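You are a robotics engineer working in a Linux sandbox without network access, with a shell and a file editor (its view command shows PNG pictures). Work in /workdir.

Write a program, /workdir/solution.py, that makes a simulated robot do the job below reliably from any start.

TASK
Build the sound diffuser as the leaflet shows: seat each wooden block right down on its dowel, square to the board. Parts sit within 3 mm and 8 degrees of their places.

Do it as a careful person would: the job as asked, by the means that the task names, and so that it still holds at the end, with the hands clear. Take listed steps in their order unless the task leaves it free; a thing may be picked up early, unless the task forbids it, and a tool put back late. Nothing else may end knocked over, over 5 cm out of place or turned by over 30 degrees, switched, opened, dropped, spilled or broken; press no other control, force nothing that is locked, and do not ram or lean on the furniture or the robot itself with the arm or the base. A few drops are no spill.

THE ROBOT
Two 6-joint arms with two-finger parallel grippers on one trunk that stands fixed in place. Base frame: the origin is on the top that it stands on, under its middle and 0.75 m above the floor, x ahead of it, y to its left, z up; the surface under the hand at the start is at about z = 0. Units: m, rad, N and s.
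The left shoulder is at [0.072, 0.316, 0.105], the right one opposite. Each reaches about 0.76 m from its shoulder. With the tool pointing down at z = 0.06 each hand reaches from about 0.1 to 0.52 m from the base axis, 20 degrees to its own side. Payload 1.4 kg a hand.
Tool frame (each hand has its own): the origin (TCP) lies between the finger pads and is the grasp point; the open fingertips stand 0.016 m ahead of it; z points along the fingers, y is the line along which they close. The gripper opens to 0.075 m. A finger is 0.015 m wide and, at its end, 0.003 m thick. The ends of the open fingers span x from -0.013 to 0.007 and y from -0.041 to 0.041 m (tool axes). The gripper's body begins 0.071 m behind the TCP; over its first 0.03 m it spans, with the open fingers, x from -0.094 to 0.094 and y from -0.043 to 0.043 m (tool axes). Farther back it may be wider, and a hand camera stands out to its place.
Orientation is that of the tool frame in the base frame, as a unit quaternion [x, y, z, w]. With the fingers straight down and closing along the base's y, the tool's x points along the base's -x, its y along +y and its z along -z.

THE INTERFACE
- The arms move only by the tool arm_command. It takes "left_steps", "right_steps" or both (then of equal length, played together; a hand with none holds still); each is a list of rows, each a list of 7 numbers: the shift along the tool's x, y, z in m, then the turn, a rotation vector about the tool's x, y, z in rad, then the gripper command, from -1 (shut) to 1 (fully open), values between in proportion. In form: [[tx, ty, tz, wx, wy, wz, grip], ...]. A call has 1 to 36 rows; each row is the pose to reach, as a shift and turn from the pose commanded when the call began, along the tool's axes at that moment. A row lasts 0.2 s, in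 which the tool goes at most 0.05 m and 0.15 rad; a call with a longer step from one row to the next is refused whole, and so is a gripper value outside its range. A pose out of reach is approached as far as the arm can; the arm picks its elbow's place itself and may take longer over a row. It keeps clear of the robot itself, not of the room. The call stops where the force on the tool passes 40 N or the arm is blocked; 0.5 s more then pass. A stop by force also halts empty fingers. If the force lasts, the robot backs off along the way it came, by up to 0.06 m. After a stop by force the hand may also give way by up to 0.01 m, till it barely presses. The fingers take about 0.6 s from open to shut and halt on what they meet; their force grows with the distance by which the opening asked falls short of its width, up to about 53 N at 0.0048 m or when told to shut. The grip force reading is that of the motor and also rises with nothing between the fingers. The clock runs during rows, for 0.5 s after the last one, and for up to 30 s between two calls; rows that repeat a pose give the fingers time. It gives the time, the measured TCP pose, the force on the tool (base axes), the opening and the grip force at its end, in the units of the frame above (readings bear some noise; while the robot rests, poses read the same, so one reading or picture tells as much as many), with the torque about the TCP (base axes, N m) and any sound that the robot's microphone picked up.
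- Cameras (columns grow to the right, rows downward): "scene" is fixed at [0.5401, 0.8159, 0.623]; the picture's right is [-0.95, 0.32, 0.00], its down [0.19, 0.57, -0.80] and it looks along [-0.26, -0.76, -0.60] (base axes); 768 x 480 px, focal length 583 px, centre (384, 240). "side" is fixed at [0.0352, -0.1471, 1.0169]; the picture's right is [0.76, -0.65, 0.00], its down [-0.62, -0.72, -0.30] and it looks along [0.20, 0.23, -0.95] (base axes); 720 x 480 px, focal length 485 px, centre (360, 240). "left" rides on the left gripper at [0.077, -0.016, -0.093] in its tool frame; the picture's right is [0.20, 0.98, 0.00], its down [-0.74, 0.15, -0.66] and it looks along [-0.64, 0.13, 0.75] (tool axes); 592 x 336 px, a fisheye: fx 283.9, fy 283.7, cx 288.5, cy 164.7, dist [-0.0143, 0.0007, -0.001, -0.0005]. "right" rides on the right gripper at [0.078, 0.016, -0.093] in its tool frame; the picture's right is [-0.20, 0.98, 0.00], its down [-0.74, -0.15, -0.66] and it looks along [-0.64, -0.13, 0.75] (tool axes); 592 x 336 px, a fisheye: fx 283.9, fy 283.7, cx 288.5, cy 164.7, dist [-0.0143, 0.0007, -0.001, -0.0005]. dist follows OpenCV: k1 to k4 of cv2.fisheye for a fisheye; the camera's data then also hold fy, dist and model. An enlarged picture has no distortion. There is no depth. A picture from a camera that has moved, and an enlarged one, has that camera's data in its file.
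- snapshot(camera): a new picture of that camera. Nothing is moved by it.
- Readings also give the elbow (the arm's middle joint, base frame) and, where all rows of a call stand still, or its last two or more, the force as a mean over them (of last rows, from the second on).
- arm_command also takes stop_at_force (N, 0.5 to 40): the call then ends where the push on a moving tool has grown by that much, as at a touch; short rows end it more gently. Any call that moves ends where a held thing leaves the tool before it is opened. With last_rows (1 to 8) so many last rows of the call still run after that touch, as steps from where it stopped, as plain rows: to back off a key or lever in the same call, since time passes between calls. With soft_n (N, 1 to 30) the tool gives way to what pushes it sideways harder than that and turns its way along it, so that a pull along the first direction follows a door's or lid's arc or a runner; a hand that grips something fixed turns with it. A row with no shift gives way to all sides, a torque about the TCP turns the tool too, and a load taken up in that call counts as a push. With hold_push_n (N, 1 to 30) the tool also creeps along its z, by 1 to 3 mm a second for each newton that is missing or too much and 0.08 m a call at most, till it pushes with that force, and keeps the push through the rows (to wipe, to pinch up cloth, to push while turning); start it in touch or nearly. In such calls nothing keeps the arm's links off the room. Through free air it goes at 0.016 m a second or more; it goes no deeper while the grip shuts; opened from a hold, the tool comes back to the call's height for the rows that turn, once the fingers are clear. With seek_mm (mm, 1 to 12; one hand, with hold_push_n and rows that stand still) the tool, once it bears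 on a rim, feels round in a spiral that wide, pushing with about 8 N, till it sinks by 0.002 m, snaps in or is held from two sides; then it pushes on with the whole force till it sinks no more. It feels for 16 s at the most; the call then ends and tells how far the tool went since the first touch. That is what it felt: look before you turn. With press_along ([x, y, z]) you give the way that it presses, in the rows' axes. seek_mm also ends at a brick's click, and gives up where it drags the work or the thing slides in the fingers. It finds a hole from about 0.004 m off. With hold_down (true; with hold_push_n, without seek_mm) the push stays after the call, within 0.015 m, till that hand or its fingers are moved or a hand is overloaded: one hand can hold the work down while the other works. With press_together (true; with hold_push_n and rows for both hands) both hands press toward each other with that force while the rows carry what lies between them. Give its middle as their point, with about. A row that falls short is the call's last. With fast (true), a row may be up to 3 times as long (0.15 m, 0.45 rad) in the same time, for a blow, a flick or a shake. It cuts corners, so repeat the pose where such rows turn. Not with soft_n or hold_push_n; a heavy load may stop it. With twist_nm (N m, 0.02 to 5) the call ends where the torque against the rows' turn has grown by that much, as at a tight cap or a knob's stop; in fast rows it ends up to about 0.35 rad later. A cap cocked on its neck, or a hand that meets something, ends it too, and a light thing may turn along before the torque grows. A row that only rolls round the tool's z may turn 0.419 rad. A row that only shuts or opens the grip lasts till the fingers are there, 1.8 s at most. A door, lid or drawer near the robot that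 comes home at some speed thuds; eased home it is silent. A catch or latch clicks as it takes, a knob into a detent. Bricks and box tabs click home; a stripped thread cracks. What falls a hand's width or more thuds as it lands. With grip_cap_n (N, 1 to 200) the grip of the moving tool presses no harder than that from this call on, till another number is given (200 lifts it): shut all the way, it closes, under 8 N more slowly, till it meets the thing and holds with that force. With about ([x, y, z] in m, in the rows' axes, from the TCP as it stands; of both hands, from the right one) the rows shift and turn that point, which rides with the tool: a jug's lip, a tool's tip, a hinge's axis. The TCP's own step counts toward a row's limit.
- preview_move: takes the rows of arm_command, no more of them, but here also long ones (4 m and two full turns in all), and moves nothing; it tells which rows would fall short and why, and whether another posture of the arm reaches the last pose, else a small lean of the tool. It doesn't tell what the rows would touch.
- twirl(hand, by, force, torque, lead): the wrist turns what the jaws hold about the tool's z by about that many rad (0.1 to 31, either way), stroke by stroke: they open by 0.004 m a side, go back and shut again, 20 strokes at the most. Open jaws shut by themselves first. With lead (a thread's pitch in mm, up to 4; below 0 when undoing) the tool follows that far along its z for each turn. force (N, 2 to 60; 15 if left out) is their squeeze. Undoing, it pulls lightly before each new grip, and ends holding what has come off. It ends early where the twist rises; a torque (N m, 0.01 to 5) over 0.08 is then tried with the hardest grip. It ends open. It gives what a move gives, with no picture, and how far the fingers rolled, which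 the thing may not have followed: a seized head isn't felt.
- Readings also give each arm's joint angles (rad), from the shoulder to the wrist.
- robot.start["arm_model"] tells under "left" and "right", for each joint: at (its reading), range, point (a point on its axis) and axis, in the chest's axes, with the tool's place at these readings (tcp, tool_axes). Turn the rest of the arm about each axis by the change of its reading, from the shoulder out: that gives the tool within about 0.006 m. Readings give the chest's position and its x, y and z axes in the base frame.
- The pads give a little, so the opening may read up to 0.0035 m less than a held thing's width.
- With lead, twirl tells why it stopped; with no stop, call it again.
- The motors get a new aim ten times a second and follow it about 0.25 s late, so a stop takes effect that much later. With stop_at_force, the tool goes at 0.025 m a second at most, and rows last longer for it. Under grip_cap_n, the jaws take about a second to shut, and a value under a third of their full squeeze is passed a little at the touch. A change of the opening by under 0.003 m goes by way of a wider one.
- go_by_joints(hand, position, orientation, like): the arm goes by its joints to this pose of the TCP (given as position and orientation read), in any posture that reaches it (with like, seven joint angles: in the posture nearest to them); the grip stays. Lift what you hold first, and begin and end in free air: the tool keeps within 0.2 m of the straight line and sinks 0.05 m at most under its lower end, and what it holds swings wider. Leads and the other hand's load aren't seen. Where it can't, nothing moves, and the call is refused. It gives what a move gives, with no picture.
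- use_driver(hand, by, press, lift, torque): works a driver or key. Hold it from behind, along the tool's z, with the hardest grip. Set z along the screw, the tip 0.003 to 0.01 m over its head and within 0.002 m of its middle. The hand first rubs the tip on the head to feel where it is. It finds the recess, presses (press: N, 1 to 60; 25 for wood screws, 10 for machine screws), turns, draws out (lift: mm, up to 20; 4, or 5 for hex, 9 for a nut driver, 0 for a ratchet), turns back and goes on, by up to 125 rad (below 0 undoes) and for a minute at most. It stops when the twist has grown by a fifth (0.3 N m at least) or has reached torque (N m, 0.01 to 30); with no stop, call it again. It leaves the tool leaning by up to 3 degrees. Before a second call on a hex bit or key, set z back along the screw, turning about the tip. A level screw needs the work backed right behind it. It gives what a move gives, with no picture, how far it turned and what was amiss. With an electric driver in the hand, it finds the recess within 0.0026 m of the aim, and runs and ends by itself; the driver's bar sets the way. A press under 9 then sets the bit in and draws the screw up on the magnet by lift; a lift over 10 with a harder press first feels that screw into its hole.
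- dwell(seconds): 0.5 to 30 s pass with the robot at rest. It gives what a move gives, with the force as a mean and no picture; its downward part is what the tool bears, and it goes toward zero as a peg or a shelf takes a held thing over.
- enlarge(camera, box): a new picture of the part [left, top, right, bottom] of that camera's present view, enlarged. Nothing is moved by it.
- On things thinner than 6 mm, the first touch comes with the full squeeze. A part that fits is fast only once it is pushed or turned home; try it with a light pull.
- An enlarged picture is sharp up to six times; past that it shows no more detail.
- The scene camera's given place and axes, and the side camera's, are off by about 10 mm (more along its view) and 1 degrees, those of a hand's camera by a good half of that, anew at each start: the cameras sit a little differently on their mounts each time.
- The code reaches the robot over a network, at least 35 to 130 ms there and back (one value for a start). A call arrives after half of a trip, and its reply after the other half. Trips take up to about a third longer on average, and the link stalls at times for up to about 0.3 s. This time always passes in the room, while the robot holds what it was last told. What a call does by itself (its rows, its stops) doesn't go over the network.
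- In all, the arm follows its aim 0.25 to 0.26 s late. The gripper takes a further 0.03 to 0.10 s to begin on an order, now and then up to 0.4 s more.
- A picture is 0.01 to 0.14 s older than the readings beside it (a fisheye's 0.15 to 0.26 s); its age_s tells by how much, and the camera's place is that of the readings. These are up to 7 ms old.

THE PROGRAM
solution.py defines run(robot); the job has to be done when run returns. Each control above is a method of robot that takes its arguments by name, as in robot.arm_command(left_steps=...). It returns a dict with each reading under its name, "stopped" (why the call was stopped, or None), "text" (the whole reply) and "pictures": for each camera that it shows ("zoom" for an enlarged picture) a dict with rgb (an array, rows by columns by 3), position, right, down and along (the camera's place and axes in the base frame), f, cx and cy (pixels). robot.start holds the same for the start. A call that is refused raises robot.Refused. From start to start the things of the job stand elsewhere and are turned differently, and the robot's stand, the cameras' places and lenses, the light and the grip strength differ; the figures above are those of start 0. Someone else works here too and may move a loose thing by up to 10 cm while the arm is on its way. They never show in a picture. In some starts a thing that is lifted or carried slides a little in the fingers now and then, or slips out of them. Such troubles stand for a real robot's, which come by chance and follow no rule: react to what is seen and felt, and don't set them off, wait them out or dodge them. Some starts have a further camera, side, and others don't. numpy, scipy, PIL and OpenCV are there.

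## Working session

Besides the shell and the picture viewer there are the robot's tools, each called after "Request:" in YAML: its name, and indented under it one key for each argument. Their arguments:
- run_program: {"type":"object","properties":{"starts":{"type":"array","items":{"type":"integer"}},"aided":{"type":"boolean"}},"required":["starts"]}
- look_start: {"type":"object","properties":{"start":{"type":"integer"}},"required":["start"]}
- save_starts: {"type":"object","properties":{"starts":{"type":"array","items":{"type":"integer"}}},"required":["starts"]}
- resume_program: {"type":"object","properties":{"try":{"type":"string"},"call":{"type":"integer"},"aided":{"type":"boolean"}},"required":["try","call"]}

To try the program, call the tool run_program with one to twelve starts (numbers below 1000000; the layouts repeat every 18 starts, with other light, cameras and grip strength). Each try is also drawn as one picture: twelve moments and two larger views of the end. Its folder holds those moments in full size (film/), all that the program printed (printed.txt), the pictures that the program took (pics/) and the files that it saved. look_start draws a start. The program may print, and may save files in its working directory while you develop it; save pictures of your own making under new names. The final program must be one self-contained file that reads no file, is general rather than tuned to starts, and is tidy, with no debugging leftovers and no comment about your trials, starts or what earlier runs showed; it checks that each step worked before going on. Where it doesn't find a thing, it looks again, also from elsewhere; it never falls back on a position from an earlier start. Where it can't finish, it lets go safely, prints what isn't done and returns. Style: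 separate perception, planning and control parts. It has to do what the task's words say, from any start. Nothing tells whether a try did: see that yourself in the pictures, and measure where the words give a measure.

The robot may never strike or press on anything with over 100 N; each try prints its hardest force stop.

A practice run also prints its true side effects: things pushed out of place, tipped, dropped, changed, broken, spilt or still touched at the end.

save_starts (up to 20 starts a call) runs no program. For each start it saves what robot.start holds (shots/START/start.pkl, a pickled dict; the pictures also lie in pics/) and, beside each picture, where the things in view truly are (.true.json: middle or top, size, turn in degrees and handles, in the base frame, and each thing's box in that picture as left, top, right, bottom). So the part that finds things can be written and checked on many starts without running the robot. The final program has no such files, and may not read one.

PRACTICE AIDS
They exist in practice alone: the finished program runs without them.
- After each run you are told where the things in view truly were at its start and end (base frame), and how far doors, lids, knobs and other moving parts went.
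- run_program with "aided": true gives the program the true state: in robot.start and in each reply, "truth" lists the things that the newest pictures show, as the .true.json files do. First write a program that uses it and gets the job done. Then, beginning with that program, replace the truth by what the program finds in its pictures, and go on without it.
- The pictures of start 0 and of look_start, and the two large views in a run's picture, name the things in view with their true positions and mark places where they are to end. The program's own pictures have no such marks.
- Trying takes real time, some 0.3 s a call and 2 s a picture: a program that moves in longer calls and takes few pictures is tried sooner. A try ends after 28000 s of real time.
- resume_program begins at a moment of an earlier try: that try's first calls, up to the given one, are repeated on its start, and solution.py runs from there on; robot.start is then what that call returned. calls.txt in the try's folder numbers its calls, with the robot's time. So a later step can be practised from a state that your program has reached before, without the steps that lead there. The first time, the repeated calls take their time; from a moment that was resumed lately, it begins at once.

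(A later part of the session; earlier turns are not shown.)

```bash
cd /workdir && cat parts/30_finding.py
```

```text
# ======================================================================================
# Perception: finding the board, the blocks and the fingers
# ======================================================================================

# Brightness, red over green and green over blue, as logarithms and against the bare table:
# the usual value and its spread.
COLOURS = {"table": ((-0.05, 0.00, 0.00), (0.16, 0.030, 0.045)),
           "shade": ((-0.55, 0.02, 0.02), (0.28, 0.045, 0.060)),
           "board": ((-0.35, -0.16, -0.26), (0.28, 0.030, 0.040)),
           "strip": ((-0.25, 0.81, -0.15), (0.30, 0.150, 0.060)),
           "short top": ((0.42, -0.08, -0.02), (0.15, 0.050, 0.055)),
           "short side": ((-0.72, 0.07, 0.16), (0.28, 0.040, 0.080)),
           "medium top": ((-0.10, 0.32, 0.47), (0.20, 0.065, 0.160)),
           "medium side": ((-1.15, 0.47, 0.74), (0.33, 0.070, 0.180)),
           "long top": ((-0.25, -0.63, -0.24), (0.30, 0.120, 0.045)),
           "long side": ((-1.25, -0.55, -0.14), (0.30, 0.140, 0.080)),
           "longest top": ((-0.55, 0.14, -0.04), (0.20, 0.050, 0.050)),
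           "longest side": ((-1.55, 0.27, 0.14), (0.28, 0.060, 0.085))}
WORK_AREA = (-0.04, 0.68, -0.66, 0.70)
STANDING = doubt([0.01, 0.01, 1e-5], [1e-3, 1e-3, 10])


def table_grid(step, area=WORK_AREA):
    x, y = np.meshgrid(np.arange(area[0], area[1], step), np.arange(area[2], area[3], step), indexing="ij")
    return np.stack([x, y, np.zeros_like(x)], -1)


def tones(view):
    logs = np.log(cv2.GaussianBlur(np.float32(view.rgb), (0, 0), 0.8) + 4)
    return np.dstack([logs.mean(2), logs[..., 0] - logs[..., 1], logs[..., 1] - logs[..., 2]])


def table_tone(views):
    """The colour of the bare table to one camera."""
    found = [np.array([[4.7, 0.27, 0.3]])]
    for view in views:
        pixels = view.project(table_grid(0.01, (0.06, 0.48, -0.36, 0.40)))
        values = sample(tones(view), pixels[view.shows(pixels)])
        found.append(values[(np.abs(values - [4.8, 0.27, 0.33]) < [0.9, 0.17, 0.22]).all(1)])
    return np.median(np.vstack(found), axis=0)


def classify(view, table):
    """Give the view, for every material, a picture of how likely each pixel shows it (0 to 255)."""
    values = (tones(view) - table).astype(np.float32)
    odds = {}
    for name, (usual, spread) in COLOURS.items():
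        distance = (((values - np.float32(usual)) / np.float32(spread)) ** 2).sum(2)
        odds[name] = (1 + distance / 6) ** -4.5 / np.float32(np.prod(spread)) ** 0.5
    total = sum(odds.values()) + 0.03
    odds["table"] = odds["table"] + odds["shade"]
    odds.update({kind: odds[kind + " top"] + odds[kind + " side"] for kind in LENGTHS})
    view.colours = {name: np.uint8(255 * odds[name] / total) for name in ("table", "board", "strip", "short top", *LENGTHS)}
    view.colours["dark"] = np.uint8(255 * np.clip(-0.6 - 2.5 * values[..., 0], 0, 1))


def likelihood(view, material, points):
    pixels = view.project(points)
    return sample(view.colours[material], pixels) / 255 * view.shows(pixels, 0)


def align(view, bodies, span, others=()):
    """Turn the view by up to `span` radians to where most of the bodies' edges meet the picture's."""
    logs = np.log(view.smooth + 15)
    gx, gy = cv2.Sobel(logs, -1, 1, 0) / 8, cv2.Sobel(logs, -1, 0, 1) / 8
    doubled = np.dstack([(gx * gx - gy * gy).sum(2), (2 * gx * gy).sum(2)])
    size = np.linalg.norm(doubled, axis=2, keepdims=True) + 1e-9
    doubled *= np.minimum(np.sqrt(size), 0.08) / size
    for reach, count in ((span, 17), (span / 5, 9)):
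        edges = Edges(view, bodies, others, spacing=10)
        if len(edges.owner) < 10:
            return
        points, _, normals = edges.seen()
        wanted = np.column_stack([normals[:, 0] ** 2 - normals[:, 1] ** 2, 2 * normals[:, 0] * normals[:, 1]])
        angles = np.linspace(-reach, reach, count)
        field = cv2.GaussianBlur(doubled, (0, 0), max(1.0, 0.6 * view.f * (angles[1] - angles[0])))
        turns = turn(list(itertools.product(angles, angles, angles[::2])))
        scores = [(sample(field, view.pixels(view.local(points) @ some)) * wanted).sum((1, 2))
                  for some in np.array_split(turns, 6)]
        view.pose = view.pose @ frame(turns[np.concatenate(scores).argmax()])


def find_board(view):
    """The board's pose by this view's own camera data; or None."""
    view.pose = view.given.copy()
    places = table_grid(0.006, (0.15, 0.58, -0.42, 0.45)).reshape(-1, 1, 3)
    ticks = np.arange(-2, 3) * PITCH
    ring = [[*xy, 0] for t in (-0.09, 0.09) for s in (-0.12, 0.12) for xy in ((s, t), (t, s))]
    marks = (("board", 1.0, [[x, y, BOARD_TOP] for x in ticks for y in ticks]),
             ("board", -0.5, ring),
             ("strip", 0.3, [[STRIP[0] + 0.004, y, BOARD_TOP] for y in ticks[1:4]]),
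             ("short top", 0.3, [[*xy, DOWEL_TOP] for xy in CELLS.values()]))
    scores = sum(weight * likelihood(view, material, places + points).mean(1) for material, weight, points in marks)
    for _ in range(3):
        place = places[scores.argmax()]
        if scores.max() < 0.25:
            break
        scores[np.linalg.norm(places - place, axis=2)[:, 0] < 0.03] = 0
        for yaw in (0.0, -0.2, 0.2):
            board = Board(upright(place[0], yaw))
            view.pose = view.given.copy()
            align(view, [board], 0.012 / norm(view.eye - place))
            edges = fit(view, [board], {board: doubt(0.02, 5)}, reaches=(12, 8, 6, 4, 2.5))
            board.pose, view.pose = view.given @ inverse(view.pose) @ board.pose, view.given.copy()
            count, share = edges.support()
            if count > 0.6 * edges.total[0] and share > 0.72 and lean_of(board.pose) < 0.17:
                return board.pose
    return None


def colour_share(view, block, others):
    """How much of the block's faces shows its colour, over the points that nothing hides."""
    eye = carry(inverse(block.pose), view.eye)
    points, weights = [], []
    for axis, sign in itertools.product(range(3), (-1, 1)):
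        facing = (sign * eye[axis] - block.half[axis]) / norm(eye)
        if facing > 0:
            face = np.array(list(itertools.product([sign], *[(-0.7, -0.25, 0.25, 0.7)] * 2)))
            points.append(np.roll(face, axis, axis=1) * block.half)
            weights.append(np.full(16, facing))
    if not points:
        return 0.0
    points, weights = carry(block.pose, np.vstack(points)), np.concatenate(weights)
    weights *= view.shows(view.project(points))
    for other in others:
        weights *= ~other.hides(view.eye, points)
    return float(likelihood(view, block.kind, points) @ weights / max(weights.sum(), 1e-6))


def outline_contrast(view, half, rotation, places):
    """For a box at each of many places: how much the colour changes across its edges."""
    eye = (view.eye - places.mean(0)) @ rotation
    points, tangents, _ = box_outline(half, eye, 0.014 / norm(eye)) @ rotation.T
    across = 0.003 * unit(np.cross(tangents, points + places.mean(0) - view.eye))
    sides = [view.project(places[:, None] + points + sign * across) for sign in (-1, 1)]
    change = np.log((sample(view.smooth, sides[0]) + 12) / (sample(view.smooth, sides[1]) + 12))
    return (np.minimum(np.linalg.norm(change, axis=2), 0.45) * view.shows(sides[0])).mean(1) / 0.45


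def block_guesses(view, kind, known):
    """Likely poses of a block of this kind standing on the table that the known bodies leave unexplained."""
    half = Block(kind, None).half
    places = table_grid(0.004).reshape(-1, 3) + UP * half[2]
    places = places[likelihood(view, kind, places + UP * half[2]) > 0.3]
    places = places[np.linalg.norm(places - view.eye, axis=1) < 0.003 * view.f]
    for body in known:
        places = places[~body.hides(view.eye, places + UP * half[2], 0.001)]
    probes = np.array([[x, y, half[2]] for x in (-0.011, 0.011) for y in (-0.011, 0.011)] + [[0, 0, 0]])
    colour = likelihood(view, kind, places[:, None] + probes).mean(1)
    places, colour = places[colour > 0.4], colour[colour > 0.4]
    guesses = []
    tiles = np.floor(places[:, :2] / 0.05) @ [1000, 1]
    for tile in np.unique(tiles):
        here = tiles == tile
        for rotation in turn(np.outer(np.radians(np.arange(0, 90, 9)), UP)):
            scores = outline_contrast(view, half, rotation, places[here]) * np.sqrt(colour[here])
            guesses.append((scores.max(), frame(rotation, places[here][scores.argmax()])))
    return [(score, Block(kind, pose)) for score, pose in guesses if score > 0.33]


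def evidence(view, block, others):
    """The share of the block's outline in sight, the share of that which is there, and its colour share."""
    edges = Edges(view, [block], others, spacing=4)
    if len(edges.owner) < 12:
        return 0.0, 0.0, 0.0
    edges.search(3)
    count, share = edges.support(tolerance=1.5)
    return count / edges.total[0], share, colour_share(view, block, others)


def credit(view, block, others):
    """How much a view speaks for a block, or against it."""
    in_sight, share, colour = evidence(view, block, others)
    return in_sight * (share + min(colour, 0.6) - 0.9) * min(1.0, view.f * WIDTH / norm(block.top - view.eye) / 30)


def table_round(view, block, others):
    """How much of what shows round a block is the table."""
    ways = np.linspace(0, 2 * np.pi, 24, endpoint=False)
    radius = norm((np.abs(block.pose[:3, :3]) @ block.half)[:2]) + 0.005
    points = block.pose[:3, 3] * [1, 1, 0] + radius * np.column_stack([np.cos(ways), np.sin(ways), 0 * ways])
    clear = view.shows(view.project(points))
    for body in [block, *others]:
        clear &= ~body.hides(view.eye, points)
    return float(likelihood(view, "table", points)[clear].mean()) if clear.sum() > 3 else 1.0


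def find_blocks(view, known, kinds=tuple(LENGTHS)):
    """The blocks standing on the table that a located view shows besides the known bodies."""
    guesses = sorted((guess for kind in kinds for guess in block_guesses(view, kind, known)),
                     key=lambda guess: -guess[0])
    found, tried = [], []
    for _, block in guesses:
        others = list(known) + found
        place = block.pose[:3, 3].copy()
        if (sum(kind == block.kind and norm(place - at) < 0.015 for kind, at in tried) >= 2
                or any(body.hides(view.eye, place[None] * [1, 1, 2], -0.002)[0] for body in others)):
            continue
        tried.append((block.kind, place))
        size = view.f * WIDTH / norm(place - view.eye)
        fit(view, [block], {block: STANDING}, others, (np.clip(size / 8, 3, 14), np.clip(size / 16, 3, 7), 2.5))
        in_sight, share, colour = evidence(view, block, others)
        if (in_sight > 0.55 and share > 0.7 and colour > 0.5 and table_round(view, block, others) > 0.3
                and not any(overlap(block, body) for body in others)):
            found.append(block)
    return found


def overlap(block, body):
    return box_distance(*body.boxes[0], carry(block.pose, box_skin(block.half * 0.8))).min() < 0


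def likeness(view, kind, poses, others, blur):
    """For a block at each of many poses: how well its edges and its colour agree with the picture, where
    nothing hides them, looking `blur` metres to each side of an edge."""
    half, axes = Block(kind, None).half, np.eye(3)
    marks = [(share * axes[along] + s * axes[along - 1] + t * axes[along - 2], axes[along], s * axes[along - 1],
              t * axes[along - 2])
             for along, s, t, share in itertools.product(range(3), (-1, 1), (-1, 1), (-0.55, 0.55))]
    corners, tangents, *faces = np.transpose(marks, (1, 0, 2))
    points, back = carry(poses, corners * half), transposed(poses[:, :3, :3])
    rays = unit(points - view.eye)
    facing = sum(((face @ back) * rays).sum(2) < 0 for face in faces)
    across = np.cross(tangents @ back, rays)
    weights = (facing > 0) * np.linalg.norm(across, axis=2) * (tangents @ half)
    across = unit(across) * np.sign((across * (sum(faces) @ back)).sum(2, keepdims=True))
    inside, outside = view.project(points - blur * across), view.project(points + blur * across)
    weights *= view.shows(inside) & view.shows(outside)
    for other in others:
        weights[weights > 0] *= ~other.hides(view.eye, points[weights > 0])
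    change = np.linalg.norm(np.log((sample(view.smooth, inside) + 12) / (sample(view.smooth, outside) + 12)), axis=2)
    within, without = (sample(view.colours[kind], pixels) / 255 for pixels in (inside, outside))
    sharp = np.tanh(change / 0.35) * (0.3 + 0.7 * within)
    scores = np.where(facing == 1, sharp + within - 0.5 * without - 0.7, 0.5 * (sharp + within + without) - 0.7)
    return (scores * weights).sum(1) / half.sum() / 6


def fallen_places(views, kind, known, area):
    """Places over an area where the views together show a colour of this kind that no known block explains."""
    grid = table_grid(0.008, area)[:, :, None] + np.outer(np.arange(0.004, 0.16, 0.008), UP)
    votes, counts = np.zeros(grid.shape[:3]), np.ones(grid.shape[:3])
    for view in views:
        clear = view.shows(view.project(grid))
        for body in known:
            beyond = 2.0 if getattr(body, "kind", None) == kind else 1.0
            clear[clear] = ~body.hides(view.eye, view.eye + beyond * (grid[clear] - view.eye))
        votes += clear * likelihood(view, kind, grid)
        counts += clear
    votes = ndimage.uniform_filter(votes / counts, 3)
    places = []
    while len(places) < 3 and votes.max() > 0.2:
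        near = np.linalg.norm(grid - grid.reshape(-1, 3)[votes.argmax()], axis=3) < 0.02 + LENGTHS[kind] / 2
        places.append(grid[near & (votes > 0.7 * votes.max())])
        votes[near] = 0
    return places


def find_fallen(views, kind, known, area):
    """A block of this kind in any attitude over an area, from located views; or None.

    A swarm of poses is bred toward those that all the views bear out.
    """
    chance = np.random.default_rng(0)
    for places in fallen_places(views, kind, known, area):
        others = [body for body in known if isinstance(body, Block) and norm(body.pose[:2, 3] - places[0, :2]) < 0.2]
        poses = frame(Rotation.from_quat(chance.normal(size=(6000, 4))).as_matrix(), chance.choice(places, 6000))
        for blur, kept in ((0.006, 150), (0.005, 80), (0.004, 40), (0.003, 20), (0.002, 10), (0.0015, 1)):
            scores = sum(likeness(view, kind, poses, others, blur) for view in views)
            best = poses[np.argsort(-scores)[:kept]]
            poses = nudged(np.repeat(best, 2400 // kept, 0), chance.normal(size=(2400, 6)) * blur * np.repeat([0.6, 25], 3))
        block = Block(kind, best[0])
        block.doubt, block.way_up = doubt(0.002, 3), 0.0
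        for view in views:
            block.doubt = fit(view, [block], {block: block.doubt}, known, (4, 2.5)).doubts[block] + doubt(0.0004, 0.4)
        if sum(credit(view, block, known) for view in views) > 0.4 and not any(overlap(block, body) for body in known):
            block.loosen(0.002, 3)
            return block
    return None


def hole_evidence(view, block, others):
    """How strongly a view says that the hole is at the block's foot (above zero) or at its top (below)."""
    eye = carry(inverse(block.pose), view.eye)
    end = np.sign(eye[2])
    size = view.f * 2 * DOWEL_RADIUS * (abs(eye[2]) - block.half[2]) / norm(eye) ** 2
    ways = np.linspace(0, 2 * np.pi, 12, endpoint=False)
    ring = np.column_stack([np.cos(ways), np.sin(ways), 0 * ways])
    points = carry(block.pose, np.vstack([0.0025 * ring, 0.009 * ring]) + end * block.half * UP)
    if size < 5 or not view.shows(view.project(points)).all() or any(body.hides(view.eye, points).any() for body in others):
        return 0.0
    inner, outer = np.log(sample(view.smooth, view.project(points)).mean(1) + 5).reshape(2, -1)
    return -end * np.clip((np.percentile(outer - inner, 25) - 0.15) / 0.12, -1, 1) * min(size / 12, 1)


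def find_slide(view, block, pinch, others):
    """Where a held block is now if it has slid between the pads, as it does mostly downward; else None."""
    down = unit(np.cross(pinch[:3, 1], np.cross(-UP, pinch[:3, 1])))
    edges = Edges(view, [block], others, spacing=8)
    points, _, normals = edges.seen()
    across = np.abs(edges.placed()[1] @ pinch[:3, 1]) > 0.7  # only such edges tell much about a slide
    weights = np.where(across, 1.0, 0.5)
    for other in others:
        weights *= ~other.hides(view.eye, points + 0.012 * down)
    if weights[across].sum() < 5:
        return None
    slides = np.array(list(itertools.product(np.arange(-8, 9) * 0.0007, np.arange(-5, 24) * 0.0007,
                                             np.radians(np.arange(-12, 13) * 0.8))))
    twists = slides @ block_diag([np.cross(down, pinch[:3, 1]), down], pinch[:3, 1])
    moves = nudged(pinch, twists) @ inverse(pinch)
    pixels = view.project(carry(moves, points))
    logs = np.log(view.smooth + 12)
    change = np.linalg.norm(sample(logs, pixels + 1.6 * normals) - sample(logs, pixels - 1.6 * normals), axis=2)
    wooden = sample(np.maximum(view.colours[block.kind], view.colours["dark"]), pixels - 2.5 * normals) / 255
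    contrast = np.where(view.shows(pixels), np.tanh(change / 0.35) * (0.3 + 0.7 * wooden) + 0.5 * (wooden - 1), 0.5)
    unusual = np.abs(slides[:, 0]) / 0.05 + np.maximum(-slides[:, 1], 0) / 0.05 + np.abs(slides[:, 2]) / 1.2
    scores = contrast @ weights / weights.sum() - unusual
    still = (np.abs(slides) < [0.001, 0.001, 0.02]).all(1)
    return moves[scores.argmax()] @ block.pose if scores.max() > scores[still].max() + 0.04 else None


class Fingers:
    """The outline of the two fingers as their hand's camera sees them, in the tool frame."""

    # x, y beyond half the opening, z
    OUTER = np.array([[0.0057, 0.0029, 0.0153], [0.0057, 0.0074, -0.0112], [0.0057, 0.0188, -0.0392]])
    INNER = np.array([[-0.0043, -0.0001, 0.0143], [-0.0333, 0.0008, -0.0192]])
    END = np.array([[0.0046, 0.0005, 0.0157], [0.0046, 0.0025, 0.0157]])
    ROOT = np.array([[0.0057, 0.033, -0.072], [0.0057, 0.002, -0.072], [-0.09, 0.033, -0.072], [-0.09, 0.002, -0.072]])

    def __init__(self, opening):
        self.opening, self.pose = opening, np.eye(4)

    def on_side(self, points, side):
        return (points + [0, self.opening / 2, 0]) * [1, side, 1]

    def outline(self, eye, pixel):
        lines = ((self.OUTER[:2], 7), (self.OUTER[1:], 7), (self.INNER, 9), (self.END, 3))
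        parts = []
        for side, (ends, count) in itertools.product((1, -1), lines):
            start, end = self.on_side(ends, side)
            parts += [[start + (end - start) * (k + 0.5) / count, unit(end - start), np.zeros(3)] for k in range(count)]
        return np.array(parts).transpose(1, 0, 2)

    def hides(self, eye, points, grow=0.0):
        return np.zeros(len(points), bool)

    def mask_in(self, view, mount, margin):
        """Leave the gripper out of its own camera's picture."""
        pieces = [self.on_side(np.vstack(rows), side) for side in (1, -1)
                  for rows in ((self.OUTER[:2], self.INNER, self.END), (self.OUTER[1:], self.INNER[1:], self.ROOT))]
        pieces.append(np.array(list(itertools.product((0.02, -0.1), (-0.06, 0.06), (-0.071, -0.16)))))
        view.mask([carry(inverse(mount), piece) for piece in pieces], margin * view.f / 0.11)


def find_mount(pictures, mount, opening):
    """The hand camera's true place in the tool frame, from pictures of the same part of its view; or None.

    The fingers are the only dark thing that stays put, so the brightest of the pictures shows them best.
    """
    view = View({**pictures[0], "rgb": np.max([picture["rgb"] for picture in pictures], axis=0)})
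    view.pose = mount
    fingers = Fingers(opening)
    points, _, _ = fingers.outline(None, None)
    pixels = view.project(points)
    inward = np.array([pixels[:26].mean(0)] * 26 + [pixels[26:].mean(0)] * 26) - pixels
    normals = unit(view.project(points + 1e-4 * fingers.outline(None, None)[1]) - pixels)[:, ::-1] * [1, -1]
    normals *= np.sign((normals * inward).sum(1))[:, None] * 0.0012 * view.f / 0.11
    steps = np.arange(-0.018, 0.0181, 0.0015)
    shifts = np.array(list(itertools.product(steps, repeat=3)))
    pixels = view.project(points + shifts[:, None])
    brightness = np.log(view.smooth.mean(2) + 10)
    contrast = np.clip(sample(brightness, pixels - normals) - sample(brightness, pixels + normals), -0.6, 0.6)
    fingers.pose = upright(shifts[contrast.mean(1).argmax()])
    edges = fit(view, [fingers], {fingers: doubt(0.005, 0.01)}, reaches=(4, 2.5))
    return shifted(mount, -fingers.pose[:3, 3]) if edges.support()[1] > 0.75 else None
```

```bash
cd /workdir && cat parts/45_choosing.py parts/50_control.py
```

```text
# ======================================================================================
# Planning: which block goes where next, and in which hand
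# ======================================================================================

DETOUR = 5.0  # the strain that is worth setting a block down and gripping it anew
TILT_STRAINS = 0.5 * ((TILTS[:, None] - 0.3) / 0.4) ** 2
MIDDLE = np.array([0.24, 0.0])  # a part of the table that both hands reach well


def gap_to(block, poses, others):
    """The gap between a block at each of these poses and the nearest of some other blocks."""
    points = carry(poses, box_skin(block.half))
    return np.min([box_distance(other.pose, other.half, points).min(1) for other in others]
                  + [np.ones(len(poses))], axis=0)


def way_in(room, block, cell):
    """Three shifts from a seat: a roomy gate, a stop beside the neighbours, and a stop right over it; or None.

    The block comes down a little aside, away from its neighbours, as low as they let it.
    """
    seat = room.board.seat(cell, block.length)
    neighbours = [other for other in room.blocks if other is not block and norm(other.pose[:2, 3] - seat[:2, 3]) < 0.09]
    if gap_to(block, seat[None], neighbours)[0] < -0.004:
        return None
    rises = np.arange(DOWEL_CLEAR, 0.13, 0.005)
    options = []
    for x, y in itertools.product((-1, 0, 1), repeat=2):
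        aside = seat[:3, :3] @ [x, y, 0]
        near, far = (gap_to(block, shifted(seat, np.outer(rises, UP) + size * aside), neighbours) for size in (0.004, 0.012))
        stop = max(np.flatnonzero(near < 0.0045), default=-1) + 1
        roomy = [(k, 0.012) for k in range(stop + 3, len(rises)) if (far[stop:] > 0.0045).all() and far[k] > 0.011]
        roomy += [(k, 0.004) for k in range(stop + 3, len(rises)) if near[k] > 0.011]
        if roomy:
            gate, size = min(roomy)
            options.append((3 * stop + gate + 0.1 * norm(aside), rises[gate] * UP + size * aside,
                            rises[stop] * UP + 0.004 * aside, rises[stop] * UP))
    return min(options, key=lambda option: option[0])[1:] if options else None


class Move:
    """One block taken by one hand and set down again, on a cell of the board or on the table."""

    def __init__(self, strain, arm, block, grip, goal, cell=None):
        self.strain, self.arm, self.block, self.grip, self.goal, self.cell = strain, arm, block, grip, goal, cell


def easiest(moves):
    return min((move for move in moves if np.isfinite(move.strain)), key=lambda move: move.strain, default=None)


class Chooser:
    """Weighs grips for taking and for setting down. Strains come as arrays by attitude and quarter turn."""

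    def __init__(self, room, arms):
        self.room, self.arms = room, arms

    def handling(self, arm, tools, *without):
        """The strain of coming to each of these poses, and of lifting a block from it."""
        stops = [tools, backed(tools, HOVER / 2), backed(tools, HOVER), shifted(tools, UP * LIFT)]
        space = Space(self.room, arm, OPEN, without=without)
        return np.max([space.strain(stop) for stop in stops], axis=0)

    def taking(self, arm, block, pose, *without):
        strain = self.handling(arm, pose @ grips_on(block), block, *without)
        return strain + TILT_STRAINS if block.stands else strain

    def can_take(self, block, *without):
        return any(np.isfinite(self.taking(arm, block, block.pose, *without).min()) for arm in self.arms)

    def seating(self, arm, block, cell):
        tools, shifts = self.room.board.seat(cell, block.length) @ grips_on(block), way_in(self.room, block, cell)
        if shifts is None:
            return np.full(tools.shape[:2], np.inf)
        stops = [tools, backed(tools, HOVER / 2)] + [shifted(tools, shift) for shift in shifts]
        return Space(self.room, arm, AJAR, without=(block,)).strain(np.array(stops), wanted=0.009).max(0) + TILT_STRAINS

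    @staticmethod
    def join(arm, block, taking, setting, goal, cell=None):
        """The least strained move with one attitude at both ends."""
        total = taking.min(1) + setting.min(1)
        attitude = total.argmin()
        quarter = taking[attitude].argmin()
        goal = goal @ QUARTERS[setting[attitude].argmin() - quarter]
        return Move(total[attitude], arm, block, grips_on(block)[attitude, quarter], goal, cell)

    def next_move(self, kind):
        """A move that stands a fallen block up, seats one of this kind, or gets one nearer to that; or None."""
        for block in self.room.loose():
            move = None if block.stands else self.righting(block)
            if move is not None:
                return move
        move = self.seating_move([block for block in self.room.loose(kind) if block.stands], self.room.open_cells(kind))
        return move or self.making_room([block for block in self.room.loose(kind) if not self.can_take(block)])

    def seating_move(self, blocks, cells):
        """The first move of the easiest way to share these blocks out to these cells; or None."""
        if not blocks:
            return None
        taking = {(arm, block): self.taking(arm, block, block.pose) for arm in self.arms for block in blocks}
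        seating = {(arm, cell): self.seating(arm, blocks[0], cell) for arm in self.arms for cell in cells}
        moves = {(block, cell): min((self.join(arm, block, taking[arm, block], seating[arm, cell],
                                               self.room.board.seat(cell, block.length), cell) for arm in self.arms),
                                    key=lambda move: move.strain) for block in blocks for cell in cells}
        pairs = min((list(zip(blocks, order)) for order in itertools.permutations(cells)),
                    key=lambda pairs: sum(min(moves[pair].strain, 2 * DETOUR) for pair in pairs))
        for block, cell in sorted(pairs, key=lambda pair: (moves[pair].strain > DETOUR, pair[1][0])):
            options = [moves[block, cell]]
            if options[0].strain > DETOUR:
                options += self.relays(block, taking, {arm: seating[arm, cell] for arm in self.arms})
            if easiest(options):
                return easiest(options)
        return None

    def spots(self, block, near, count, room=0.045):
        """Places on the table with so much room round them, a spread of those nearest to a point."""
        places = table_grid(0.02, (0.10, 0.46, -0.45, 0.55)).reshape(-1, 3) + UP * 0.015
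        boxes = self.room.boxes(block)
        gaps = np.min([box_distance(*box, places) for box in boxes] + [self.room.clutter.distance(places)], axis=0)
        worth = 3 * np.minimum(gaps, room + 0.035) - np.linalg.norm(places[:, :2] - near, axis=1)
        worth[gaps < room] = -np.inf
        found = []
        while len(found) < count and np.isfinite(worth.max()):
            found.append(places[worth.argmax(), :2])
            worth[np.linalg.norm(places[:, :2] - found[-1], axis=1) < 0.05] = -np.inf
        return found

    def standing_poses(self, block, near, count, yaws=(0, np.pi / 4)):
        return [upright([*spot, block.length / 2], yaw) for spot in self.spots(block, near, count) for yaw in yaws]

    def resting_poses(self, block, near):
        """Free poses for the block on the table, standing and lying, turned every way."""
        yaws = np.arange(12) * np.pi / 6
        lying = [upright([*spot, WIDTH / 2], yaw) @ frame(turn([0, np.pi / 2, 0]))
                 for spot in self.spots(block, near, 6, norm(block.half[1:]) + 0.017) for yaw in yaws]
        return np.array(self.standing_poses(block, near, 8, yaws) + lying).reshape(-1, 4, 4)

    def righting(self, block):
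        """A move that stands a fallen block on the table, or lays it so that a hand then can; or None."""
        grips, rests = grips_on(block), self.resting_poses(block, (MIDDLE + block.pose[:2, 3]) / 2)
        standing = rests[:, 2, 2] > 0.5
        if not standing.any():
            return None
        setting = {arm: np.array([self.handling(arm, rests @ grip, block) for grip in grips[:, 0]]) for arm in self.arms}
        onward = np.min([strain + strain[:, standing].min(1, keepdims=True) for strain in setting.values()], axis=(0, 1))
        onward = np.where(standing, 0, onward + 2.0)
        moves = []
        for arm in self.arms:
            taking = self.taking(arm, block, block.pose)
            total = taking.min(1, keepdims=True) + setting[arm] + onward
            attitude, rest = np.unravel_index(total.argmin(), total.shape)
            quarter = taking[attitude].argmin()
            moves.append(Move(total.min(), arm, block, grips[attitude, quarter], rests[rest] @ QUARTERS[-quarter]))
        return easiest(moves)

    def setting_down(self, arm):
        """A move that puts the held block on the table as it is gripped, standing if it can be; or None."""
        rests = self.resting_poses(arm.held, (arm.pose[:2, 3] + arm.linkage.base) / 2 + [0.05, 0])
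        if not len(rests):
            return None
        goals = (rests[:, None] @ QUARTERS).reshape(-1, 4, 4)
        strains = self.handling(arm, goals @ arm.grip) + DETOUR * (goals[:, 2, 2] < 0.5)
        strains += np.linalg.norm(goals[:, :2, 3] - arm.pose[:2, 3], axis=1)
        return easiest([Move(strains.min(), arm, arm.held, arm.grip, goals[strains.argmin()])])

    def relays(self, block, taking, seating):
        """Moves to spots on the table from which a hand can then seat the block."""
        moves = []
        for spot in self.standing_poses(block, MIDDLE, 8):
            there = {arm: self.taking(arm, block, spot) for arm in self.arms}
            onward = min((there[arm].min(1) + seating[arm].min(1)).min() for arm in self.arms)
            for arm in self.arms:
                moves.append(self.join(arm, block, taking[arm, block], there[arm], spot))
                moves[-1].strain += onward + 2.0
        return moves

    def making_room(self, blocks):
        """A move that takes a standing block out of the way of one that cannot be gripped; or None."""
        moves = []
        for block, other in itertools.product(blocks, self.room.loose()):
            if (other is block or not other.stands or norm(other.pose[:2, 3] - block.pose[:2, 3]) > 0.18
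                    or not self.can_take(block, other)):
                continue
            for arm in self.arms:
                taking = self.taking(arm, other, other.pose)
                moves += [self.join(arm, other, taking, self.taking(arm, other, spot), spot)
                          for spot in self.standing_poses(other, arm.linkage.base + [0.25, 0], 12)
                          if np.isfinite(taking.min()) and norm(spot[:2, 3] - block.pose[:2, 3]) > 0.16]
        return easiest(moves)


# ======================================================================================
# Control: one arm with its gripper and camera
# ======================================================================================


class Setback(Exception):
    """A step did not work; the job takes stock and tries again."""


class Arm:
    """Moves one arm to poses in the room, as its calibration says that they must be read."""

    ROW_SHIFT, ROW_TURN, CALL_ROWS = 0.035, 0.12, 26

    def __init__(self, robot, side, readings):
        self.robot, self.side, self.readings = robot, side, readings
        self.linkage = Linkage(readings["arm_model"][side], frame_of(readings["chest axes"], readings["chest position"]))
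        self.calibration = Calibration(self.linkage)
        self.first_picture = readings["pictures"][side]
        self.mount = inverse(self.read) @ View(self.first_picture).given
        self.lookouts = high_postures(self)
        self.asked_opening = FULL_OPENING
        self.other = None
        self.aim = self.read
        self.held = self.grip = self.first_grip = None
        self.mishaps = []  # poses of the tool that were aimed at when something went wrong

    @property
    def read(self):
        rotation = Rotation.from_quat(self.readings[self.side + "_orientation"]).as_matrix()
        return frame(rotation, self.readings[self.side + "_position"])

    @property
    def angles(self):
        return self.linkage.solve(self.read)

    @property
    def pose(self):
        return self.calibration.true(self.read)

    @property
    def opening(self):
        return self.readings[self.side + "_grip_width"]

    @property
    def grips(self):
        return abs(self.opening - WIDTH) < 0.004

    @property
    def blank(self):
        """A view of the hand's camera that only tells which parts of it the gripper leaves free."""
        return self.view_of(self.first_picture)

    def view_of(self, picture):
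        view = View(picture)
        view.pose = self.pose @ self.mount
        Fingers(self.opening).mask_in(view, self.mount, 0.0015)
        return view

    def link_balls(self, count):
        """Balls in the room that cover so many of the links: turret, upper arm and forearm."""
        joints = self.linkage.forward(self.angles)[1]
        foot = np.array([[*self.linkage.base, 0.03]])
        links = zip((foot, joints[:, 1], joints[:, 2]), (joints[:, 1], joints[:, 2], joints[:, 3]), (2, 6, 6)[:count])
        return np.vstack([balls_along(*link, 0.05)[0] for link in links])

    def balls(self):
        """Balls in the room that cover the whole arm as it stands."""
        gripper = gripper_balls(self.opening, SIDES[self.side])
        gripper[:, :3] = carry(self.pose, gripper[:, :3])
        return np.vstack([gripper, self.link_balls(3)])

    def rows(self, start, poses):
        """A call's rows through these poses, their turns running on past half a circle."""
        steps = inverse(start) @ poses
        turns = turn_of(steps)
        for before, after in zip(turns, turns[1:]):
            if norm(after - before) > np.pi:
                after -= 2 * np.pi * unit(after)
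        grip = np.full(len(steps), 2 * self.asked_opening / FULL_OPENING - 1)
        return {self.side + "_steps": np.column_stack([steps[:, :3, 3], turns, grip]).tolist()}

    def can_follow(self, postures):
        """Whether a way through these postures keeps clear of the robot itself, by its own reckoning."""
        lengths = np.r_[0, np.cumsum(np.linalg.norm(np.diff(postures, axis=0), axis=1))]
        along = np.linspace(0, lengths[-1], 31)[1:]
        poses = self.linkage.forward(np.column_stack([np.interp(along, lengths, joint) for joint in postures.T]))[0]
        try:
            return "would meet" not in self.robot.preview_move(**self.rows(self.read, poses))["text"]
        except self.robot.Refused:
            return True

    def play(self, poses, **options):
        """Send rows through these poses as they are to be read. Gives the reason of a stop, if any."""
        self.aim = self.read
        for some in np.array_split(poses, -(-len(poses) // self.CALL_ROWS)):
            try:
                reply = self.robot.arm_command(**self.rows(self.aim, some), **options)
            except self.robot.Refused as refusal:
                raise Setback(f"a move of the {self.side} arm was refused: {refusal}") from refusal
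            self.readings.update(reply)
            stopped = reply["stopped"] or ("out of reach" if "out of reach" in reply["text"] else None)
            self.aim = self.read if stopped else some[-1]
            if self.held is not None and not self.grips:
                raise Setback(f"the {self.held.kind} block left the {self.side} hand")
            if stopped:
                return stopped
        return None

    def follow(self, postures):
        """Go through postures in free air, easing into and out of each."""
        poses = []
        for start, end in zip(postures, postures[1:]):
            tools = self.linkage.forward(start + np.outer(np.linspace(0, 1, 21), end - start))[0]
            steps = twist_between(tools[:-1], tools[1:]).reshape(-1, 2, 3)
            count = int(1.6 * 20 * (np.linalg.norm(steps, axis=2) / [self.ROW_SHIFT, self.ROW_TURN]).max()) + 2
            shares = (1 - np.cos(np.linspace(0, np.pi, count + 1)[1:])) / 2
            poses += list(self.linkage.forward(start + np.outer(shares, end - start))[0])
        stopped = self.play(np.array(poses + poses[-1:] * 2))
        if stopped:
            raise Setback(f"the {self.side} arm was stopped on its way: {stopped}")

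    def slide(self, goal, pace=0.012, **options):
        """Go straight to a pose, `pace` metres a row. Gives the reason of a stop, if any."""
        start = self.pose
        twist = twist_between(start, goal)
        count = int(max(norm(twist[:3]), 0.2 * norm(twist[3:])) / pace) + 1
        poses = self.calibration.read(between(start, goal, np.arange(1, count + 1) / count))
        return self.play(np.concatenate([poses, poses[[-1, -1]]]), **options)

    def miss(self, goal, point):
        """How far a point of the tool's frame is from where the goal puts it, height counting less
        and every degree of the tool's turn as half a millimetre."""
        pose = self.pose
        shift = (carry(pose, point) - carry(goal, point)) * [1, 1, 0.4]
        return max(norm(shift), 0.03 * norm(twist_between(pose, goal)[3:]))

    def settle(self, goal, within, point=PAD):
        """Take out by the readings what the joints' friction left of the way."""
        for _ in range(5):
            miss = self.miss(goal, point)
            if miss < within:
                return
            self.slide(between(self.pose, goal, [0.75 if miss < 0.002 else 1.0])[0])

    def relax(self):
        """Take back what was commanded beyond the thing that the tool bears on."""
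        self.play(np.array([self.read @ inverse(self.aim) @ self.read]))

    def set_opening(self, opening):
        self.asked_opening = opening
        self.play(np.array([self.read] * 3))
```

```bash
cd /workdir && cat parts/60_job.py
```

```text
# ======================================================================================
# The job
# ======================================================================================


class Eyes:
    """Takes pictures, locates them in the room and learns from them."""

    def __init__(self, robot, room, arms):
        self.robot, self.room, self.arms = robot, room, arms
        self.fixed = {name: picture for name, picture in robot.start["pictures"].items() if name not in SIDES}
        self.tones, self.corrections = {}, {}

    def hand_view(self, arm):
        reply = self.robot.snapshot(camera=arm.side)
        arm.readings.update(reply)
        view = arm.view_of(reply["pictures"][arm.side])
        view.mask_balls(arm.other.balls(), 0.015)
        view.mask_balls(arm.link_balls(2), -0.005)
        return view

    def fixed_view(self, name, points):
        """A picture from a fixed camera, enlarged to some points; or None if it does not see them."""
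        whole = View(self.fixed[name])
        pixels = whole.project(points)
        pixels = pixels[whole.shows(pixels)]
        if len(pixels) < 2:
            return None
        zoom = np.clip((whole.size / (np.ptp(pixels, axis=0) + 30)).min(), 1, 6)
        corner = np.clip((pixels.min(0) + pixels.max(0) - whole.size / zoom) / 2, 0, whole.size * (1 - 1 / zoom))
        box = np.r_[corner, corner + whole.size / zoom].astype(int).tolist()
        view = View(self.robot.enlarge(camera=name, box=box)["pictures"]["zoom"])
        view.pose = self.corrections.get(name, np.eye(4)) @ view.given
        for arm in self.arms:
            view.mask_balls(arm.balls(), 0.015)
        return view

    def locate_hand(self, arm, view, read, start=None):
        """Locate a hand's view that was taken at this reading, and teach the arm's calibration."""
        before = arm.calibration.arrive(arm.linkage.solve(read))
        tool = arm.calibration.true(read)
        believed = tool @ arm.mount
        to_camera = lever(believed[:3, 3] - tool[:3, 3])
        view.pose = believed if start is None else start
        after = self.room.locate(view, to_camera @ before @ to_camera.T, believed)
        if after is None and start is None:
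            align(view, self.room.bodies(), np.clip(3 * np.sqrt(np.diag(before)[3:].max()), 0.03, 0.12))
            after = self.room.locate(view, to_camera @ before @ to_camera.T, believed)
        if after is None:
            view.pose = believed
            return False
        back = np.linalg.inv(to_camera)
        arm.calibration.learn(before, back @ after @ back.T, twist_between(tool, view.pose @ inverse(arm.mount)))
        return True

    def measure_load(self, arm, view):
        """Bring the grip up to date, seeing whether the block has slid in the fingers, and mask the block."""
        block, tool, others = arm.held, view.pose @ inverse(arm.mount), self.room.bodies()
        block.pose, pinch = tool @ inverse(arm.first_grip), tool @ upright(PAD)
        spread = doubt([0.0004, 0.0008, 0.0004], [0.5, 0.1, 0.5])
        slid = find_slide(view, block, pinch, others)
        if slid is not None:
            block.pose, spread = slid, doubt(0.0007, 0.5)
        to_block = lever(block.pose[:3, 3] - pinch[:3, 3]) @ block_diag(tool[:3, :3], tool[:3, :3])
        edges = fit(view, [block], {block: to_block @ spread @ to_block.T}, others, (4, 2.5), bevel_play=0.0014)
        count, share = edges.support()
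        measured = count > 15 and share > 0.55
        if measured:
            arm.grip = inverse(block.pose) @ tool
            arm.first_grip = arm.first_grip if slid is None else arm.grip
        block.pose = tool @ inverse(arm.grip)
        view.mask([view.local(carry(block.pose, box_corners(block.half)))], 4)
        return measured

    def look(self, arm):
        """One picture from a hand: its load, its own place and the blocks in sight are brought up to date."""
        view = self.hand_view(arm)
        classify(view, self.tones[arm.side])
        if arm.held is not None:
            self.measure_load(arm, view)
        located = self.locate_hand(arm, view, arm.read)
        self.room.review(view)
        return view if located else None

    def glance(self, points):
        """Check the blocks round some points with the fixed cameras. Gives the views."""
        views = []
        for name in self.corrections:
            view = self.fixed_view(name, points)
            if view is not None:
                classify(view, self.tones[name])
                self.room.locate(view, doubt(0.002, 0.15), reaches=(5, 2.5))
                self.room.review(view)
                views.append(view)
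        return views

    def take_in(self, fixed_views, hand_views):
        """Build the room from the survey: lists of (camera, view) and of (arm, reading, view)."""
        named = fixed_views + [(arm.side, view) for arm, _, view in hand_views]
        for name in {name for name, _ in named}:
            self.tones[name] = table_tone([view for camera, view in named if camera == name])
        for name, view in named:
            classify(view, self.tones[name])
        boards = {view: find_board(view) for _, view in named}
        boards = {view: pose for view, pose in boards.items() if pose is not None}
        if not boards:
            return False
        if self.room.board is None:
            x, y, yaw = np.median([[*pose[:2, 3], yaw_of(pose)] for pose in boards.values()], axis=0)
            self.room.board = Board(upright([x, y, 0], yaw))
        starts = {view: self.room.board.pose @ inverse(pose) @ view.given for view, pose in boards.items()}
        located = []
        for arm, read, view in sorted(hand_views, key=lambda entry: entry[2] not in starts):
            if self.locate_hand(arm, view, read, starts.get(view)) or any(
                    other is arm and seen in starts for other, _, seen in hand_views):
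                located.append(view)
        for name, view in sorted(fixed_views, key=lambda entry: entry[1] not in starts):
            believed = self.corrections.get(name, np.eye(4)) @ view.given
            view.pose = starts.get(view, believed)
            if view in starts and self.room.locate(view, doubt(0.015, 1.5), believed) is not None:
                self.corrections[name] = view.pose @ inverse(view.given)
            if name in self.corrections:
                located.append(view)
        self.room.collect(sorted(located, key=lambda view: view.fisheye is not None))
        for name, view in fixed_views:
            if name not in self.corrections:
                align(view, self.room.bodies(), 0.05)
                if self.room.locate(view, doubt(0.015, 1.5), view.given) is None:
                    continue
            self.corrections[name] = view.pose @ inverse(view.given)
        for arm, read, view in hand_views:
            self.locate_hand(arm, view, read, view.pose)
        return True


class Job:
    MOST_ROUNDS = 50
    TABLE = table_grid(0.04, (0.06, 0.58, -0.42, 0.56)).reshape(-1, 3) + UP * 0.03

    def __init__(self, robot):
        readings = dict(robot.start)
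        self.arms = [Arm(robot, side, readings) for side in SIDES]
        self.arms[0].other, self.arms[1].other = self.arms[::-1]
        self.room = Room()
        self.eyes = Eyes(robot, self.room, self.arms)
        self.chooser = Chooser(self.room, self.arms)
        self.sweeps, self.redone = 0, []

    # ---- Getting about

    def space(self, arm):
        return Space(self.room, arm, max(arm.opening, arm.asked_opening), arm.held, arm.grip, (), arm.other.balls())

    def go(self, arm, posture):
        for route in itertools.islice(self.space(arm).routes(arm.angles, posture), 4):
            if arm.can_follow(route):
                return arm.follow(route)
        raise Setback(f"there is no free way for the {arm.side} arm")

    def go_to(self, arm, tool):
        self.go(arm, arm.linkage.solve(arm.calibration.read(tool)))

    def park(self, arm):
        heading = 0.9 * SIDES[arm.side]
        place = arm.linkage.base + 0.2 * np.array([np.cos(heading), np.sin(heading)])
        rest = arm.linkage.solve(pointing([*place, 0.25], heading, 0.6))
        if norm(arm.angles - rest) > 0.1:
            self.go(arm, rest)

    def tour(self, arm, postures):
        """Visit postures in turn, pausing at each; one that cannot be got to is left out."""
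        self.park(arm.other)
        arm.asked_opening = OPEN
        for posture in postures:
            try:
                self.go(arm, posture)
            except Setback as setback:
                print(setback)
            else:
                yield posture

    # ---- Looking round

    def survey(self):
        """Find where the hands' cameras sit, the board and the blocks, from further places if need be."""
        for arm in self.arms:
            arm.asked_opening = OPEN
            outward = unit(np.r_[arm.read[:2, 3] - arm.linkage.base, 0])
            arm.slide(nudged(arm.pose, np.r_[UP * 0.07, np.cross(outward, UP) * 0.45]), pace=0.02)
            self.park(arm)
        parts = self.TABLE, self.TABLE[self.TABLE[:, 1] > -0.08], self.TABLE[self.TABLE[:, 1] < 0.22]
        fixed_views = [(name, self.eyes.fixed_view(name, part)) for name in self.eyes.fixed for part in parts]
        taken = {arm: [] for arm in self.arms}
        for done in (0, 5, 10):
            for arm in self.arms:
                points = self.TABLE[self.TABLE[:, 1] * SIDES[arm.side] > -0.25]
                postures = viewpoints(self.room, arm, points, done + 5)[done:]
                for _ in self.tour(arm, sorted(postures, key=lambda angles: angles[5])):
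                    taken[arm].append((arm.read, self.eyes.hand_view(arm).picture))
                self.park(arm)
            mounts = [find_mount([picture for _, picture in taken[arm]], arm.mount, arm.opening) for arm in self.arms]
            if all(mount is not None for mount in mounts):
                for arm, mount in zip(self.arms, mounts):
                    arm.mount = mount
                hand_views = [(arm, read, arm.view_of(picture)) for arm in self.arms for read, picture in taken[arm]]
                if self.eyes.take_in([entry for entry in fixed_views if entry[1] is not None], hand_views):
                    return
        raise Setback("the pictures do not show the board and the fingers")

    def search(self, points, found, count, done=0):
        """Look at some points, with the fixed cameras and then with each hand from so many places that
        it has not `done` before, till `found` says so."""
        views = self.eyes.glance(points)
        for arm in sorted(self.arms, key=lambda arm: norm(arm.linkage.base - points[:, :2].mean(0))):
            if found():
                return
            for _ in self.tour(arm, viewpoints(self.room, arm, points, done + count)[done:]):
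                views.append(self.eyes.look(arm))
                if found():
                    return
            self.room.seek_fallen([view for view in views if view is not None], points)

    def find_lost(self):
        """Search round where each lost block was. One that is not near there counts as missing."""
        for block in self.room.lost():
            for reach, done in ((0.12, 0), (0.2, 2)):
                if block.lost:
                    points = table_grid(reach / 3, (-reach, 1.1 * reach) * 2).reshape(-1, 3) + [*block.pose[:2, 3], 0.02]
                    self.search(points, lambda: not block.lost, 3, done)
            if block.lost and block.cell is None:
                self.room.blocks.remove(block)
            block.lost = False

    def sweep(self):
        """Search the whole table for the missing blocks, each time from other places."""
        self.sweeps += 1
        self.search(self.TABLE, lambda: not self.room.missing(), 4, 4 * self.sweeps)

    def inspect(self):
        """Measure the seated blocks anew, from above."""
        tops = np.array([block.top for block in self.room.seated().values()])
        for block in self.room.seated().values():
            block.doubt = doubt([0.0005, 0.0005, 0.001], [0.3, 0.3, 3])
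        arm = min(self.arms, key=lambda arm: norm(arm.linkage.base - tops[:, :2].mean(0)))
        for _ in self.tour(arm, viewpoints(self.room, arm, tops, 2)):
            self.eyes.look(arm)

    # ---- Taking and setting down

    def take(self, move):
        """Grip and lift a block. False if it is no longer as it was."""
        arm, block = move.arm, move.block
        planned = block.pose
        self.park(arm.other)
        arm.asked_opening = OPEN
        self.go_to(arm, backed(planned @ move.grip, HOVER))
        for distance in (0.55 * HOVER, 0.0, None):
            block.loosen(0.003, 4)
            self.eyes.look(arm)
            twist = twist_between(planned, block.pose)
            if block.lost or norm(twist[:3]) > 0.012 or norm(twist[3:]) > 0.15:
                return False
            if distance is not None and arm.slide(backed(block.pose @ move.grip, distance), stop_at_force=15):
                raise Setback(f"the {arm.side} hand met something beside the {block.kind} block")
        arm.settle(block.pose @ move.grip, 0.0012)
        arm.set_opening(0.0)
        if not arm.grips:
            raise Setback(f"the {arm.side} hand did not get the {block.kind} block")
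        self.room.blocks.remove(block)
        arm.held, arm.grip = block, inverse(block.pose) @ arm.pose
        arm.first_grip = arm.grip = shifted(arm.grip, -arm.grip[:3, 1] * (arm.grip[:3, 1] @ arm.grip[:3, 3]))
        self.eyes.look(arm)
        arm.first_grip = arm.grip
        self.lift(arm)
        return True

    def lift(self, arm):
        """Raise the held block straight up, to where it has room on all sides if that can be had."""
        tools = shifted(arm.pose, np.outer(np.arange(LIFT, 0.14, 0.01), UP))
        space = self.space(arm)
        angles = space.postures(tools)
        gaps = np.where(arm.linkage.slack(angles) > 0.02, space.clearances(angles)[0], -1)
        arm.slide(tools[np.minimum(gaps, 0.008).argmax()], pace=0.008)

    def line_up(self, arm, pose):
        """Bring the held block's foot to where it is in this pose, until a picture shows it there."""
        foot = -UP * arm.held.length / 2
        for _ in range(3):
            arm.settle(pose @ arm.grip, 0.0007, carry(inverse(arm.grip), foot))
            self.eyes.look(arm)
            if arm.miss(pose @ arm.grip, carry(inverse(arm.grip), foot)) < 0.0009:
                return

    def lower(self, arm, pose, pace):
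        """Lower the held block to a pose, or till it meets something. Gives how far above it that leaves it."""
        arm.slide(pose @ arm.grip, pace, stop_at_force=15)
        return (arm.pose @ inverse(arm.grip))[2, 3] - pose[2, 3]

    def seat(self, move):
        arm, goal = move.arm, move.goal
        shifts = way_in(self.room, move.block, move.cell)
        if shifts is None:
            raise Setback(f"something is in the way of the {move.block.kind} block")
        gate, beside, over = shifts
        self.go_to(arm, shifted(goal, gate) @ arm.grip)
        self.eyes.look(arm)
        arm.settle(shifted(goal, gate) @ arm.grip, 0.003)
        if self.lower(arm, shifted(goal, beside), 0.005) > 0.006:
            raise Setback(f"the {move.block.kind} block met something on its way in")
        for trial in (0, 0), (0, 0), (1, 0), (-1, 0), (0, 1), (0, -1):
            aside = 0.0015 * np.array([*trial, 0])
            self.line_up(arm, shifted(goal, over + aside))
            if over[2] > DOWEL_CLEAR + 0.001:
                if self.lower(arm, shifted(goal, UP * DOWEL_CLEAR + aside), 0.004) > over[2] - DOWEL_CLEAR - 0.008:
                    continue
                over = UP * DOWEL_CLEAR
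                self.line_up(arm, shifted(goal, over + aside))
            left = self.lower(arm, shifted(goal, aside - UP * 0.004), 0.002) - 0.004
            if 0.0015 < left < 0.011:
                left = self.lower(arm, shifted(goal, -UP * 0.005), 0.002) - 0.005
            if left < 0.0015:
                return self.let_go(arm, move.cell)
        raise Setback(f"the {move.block.kind} block does not go onto its dowel")

    def put_down(self, move):
        arm, goal = move.arm, move.goal
        self.go_to(arm, shifted(goal, UP * LIFT) @ arm.grip)
        self.eyes.look(arm)
        arm.slide(shifted(goal, UP * 0.005) @ arm.grip)
        arm.settle(shifted(goal, UP * 0.004) @ arm.grip, 0.0015)
        if self.lower(arm, shifted(goal, -UP * 0.002), 0.002) > 0.008:
            raise Setback(f"the {move.block.kind} block met something over the table")
        self.let_go(arm)

    def let_go(self, arm, cell=None):
        """Open the fingers, back away and look at how the block was left."""
        arm.relax()
        block = arm.held
        block.pose, block.cell = arm.pose @ inverse(arm.grip), cell
        if cell is None:
            block.pose = block.at_rest
            block.loosen(0.005, 6)
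        else:
            square = yaw_of(block.pose) - yaw_of(self.room.board.pose)
            block.pose = self.room.board.seat(cell, block.length) @ upright(np.zeros(3), square)
            block.doubt = doubt([0.0005, 0.0005, 0.001], [0.3, 0.3, 2])
        arm.held = None
        self.room.blocks.append(block)
        arm.set_opening(AJAR)
        arm.slide(backed(arm.pose, 0.7 * HOVER))
        self.eyes.look(arm)

    def carry_out(self, move):
        aim = move.block.pose @ move.grip
        try:
            if self.take(move):
                aim = move.goal @ move.grip
                (self.put_down if move.cell is None else self.seat)(move)
        except Setback:
            if move.arm.held is None or move.arm.grips:
                move.arm.mishaps.append(aim)
            raise

    def free_hand(self, arm):
        """Get a hand empty and clear of things."""
        block = arm.held
        if block is not None and arm.grips:
            self.lift(arm)
            self.eyes.look(arm)
            move = self.chooser.setting_down(arm)
            if move is None:
                raise Setback(f"there is no room to put the {block.kind} block down")
            arm.mishaps.append(move.goal @ move.grip)
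            self.put_down(move)
            arm.mishaps.pop()
            return
        if block is not None:
            block.pose = upright([*(arm.pose @ inverse(arm.grip))[:2, 3], block.length / 2])
            block.lost, block.way_up, arm.held = True, 0.0, None
            self.room.blocks.append(block)
        if arm.asked_opening < AJAR:
            arm.set_opening(AJAR)
        if self.space(arm).clearances(arm.angles[None])[0][0] < 0.012:
            arm.slide(backed(arm.pose, 0.7 * HOVER))

    # ---- The whole

    def take_stock(self):
        """Empty the hands, find what is lost, and count a crooked block as loose if it can be done again."""
        for arm in self.arms:
            self.free_hand(arm)
        self.find_lost()
        if self.room.missing() and not self.sweeps:
            self.sweep()
        for block in self.room.crooked():
            if self.redone.count(block.cell) < 2 and self.chooser.can_take(block):
                self.redone.append(block.cell)
                block.cell = None

    def build(self):
        inspected = False
        for _ in range(self.MOST_ROUNDS):
            try:
                self.take_stock()
                kind = next((kind for kind in LENGTHS if self.room.open_cells(kind)), None)
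                move = kind and self.chooser.next_move(kind)
                if move:
                    inspected = False
                    self.carry_out(move)
                elif kind is None and not inspected:
                    inspected = True
                    self.inspect()
                elif kind in self.room.missing() and self.sweeps < 4:
                    self.sweep()
                else:
                    return
            except Setback as setback:
                print(setback)

    def finish(self):
        """Leave the hands empty and clear, and tell what is not done."""
        for step, arm in itertools.product((self.free_hand, self.free_hand, self.park), self.arms):
            try:
                step(arm)
            except Setback as setback:
                print(setback)
        faults = [f"no {kind} block in row {i + 1}, column {j + 1}" for kind in LENGTHS for i, j in self.room.open_cells(kind)]
        faults += [f"the {block.kind} block in row {block.cell[0] + 1}, column {block.cell[1] + 1} sits crooked"
                   for block in self.room.crooked()]
        print("Not done: " + "; ".join(faults) + "." if faults else "All thirteen blocks are seated.")


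def run(robot):
    job = Job(robot)
    try:
        job.survey()
        job.build()
    except Setback as setback:
        print(setback)
    job.finish()
```

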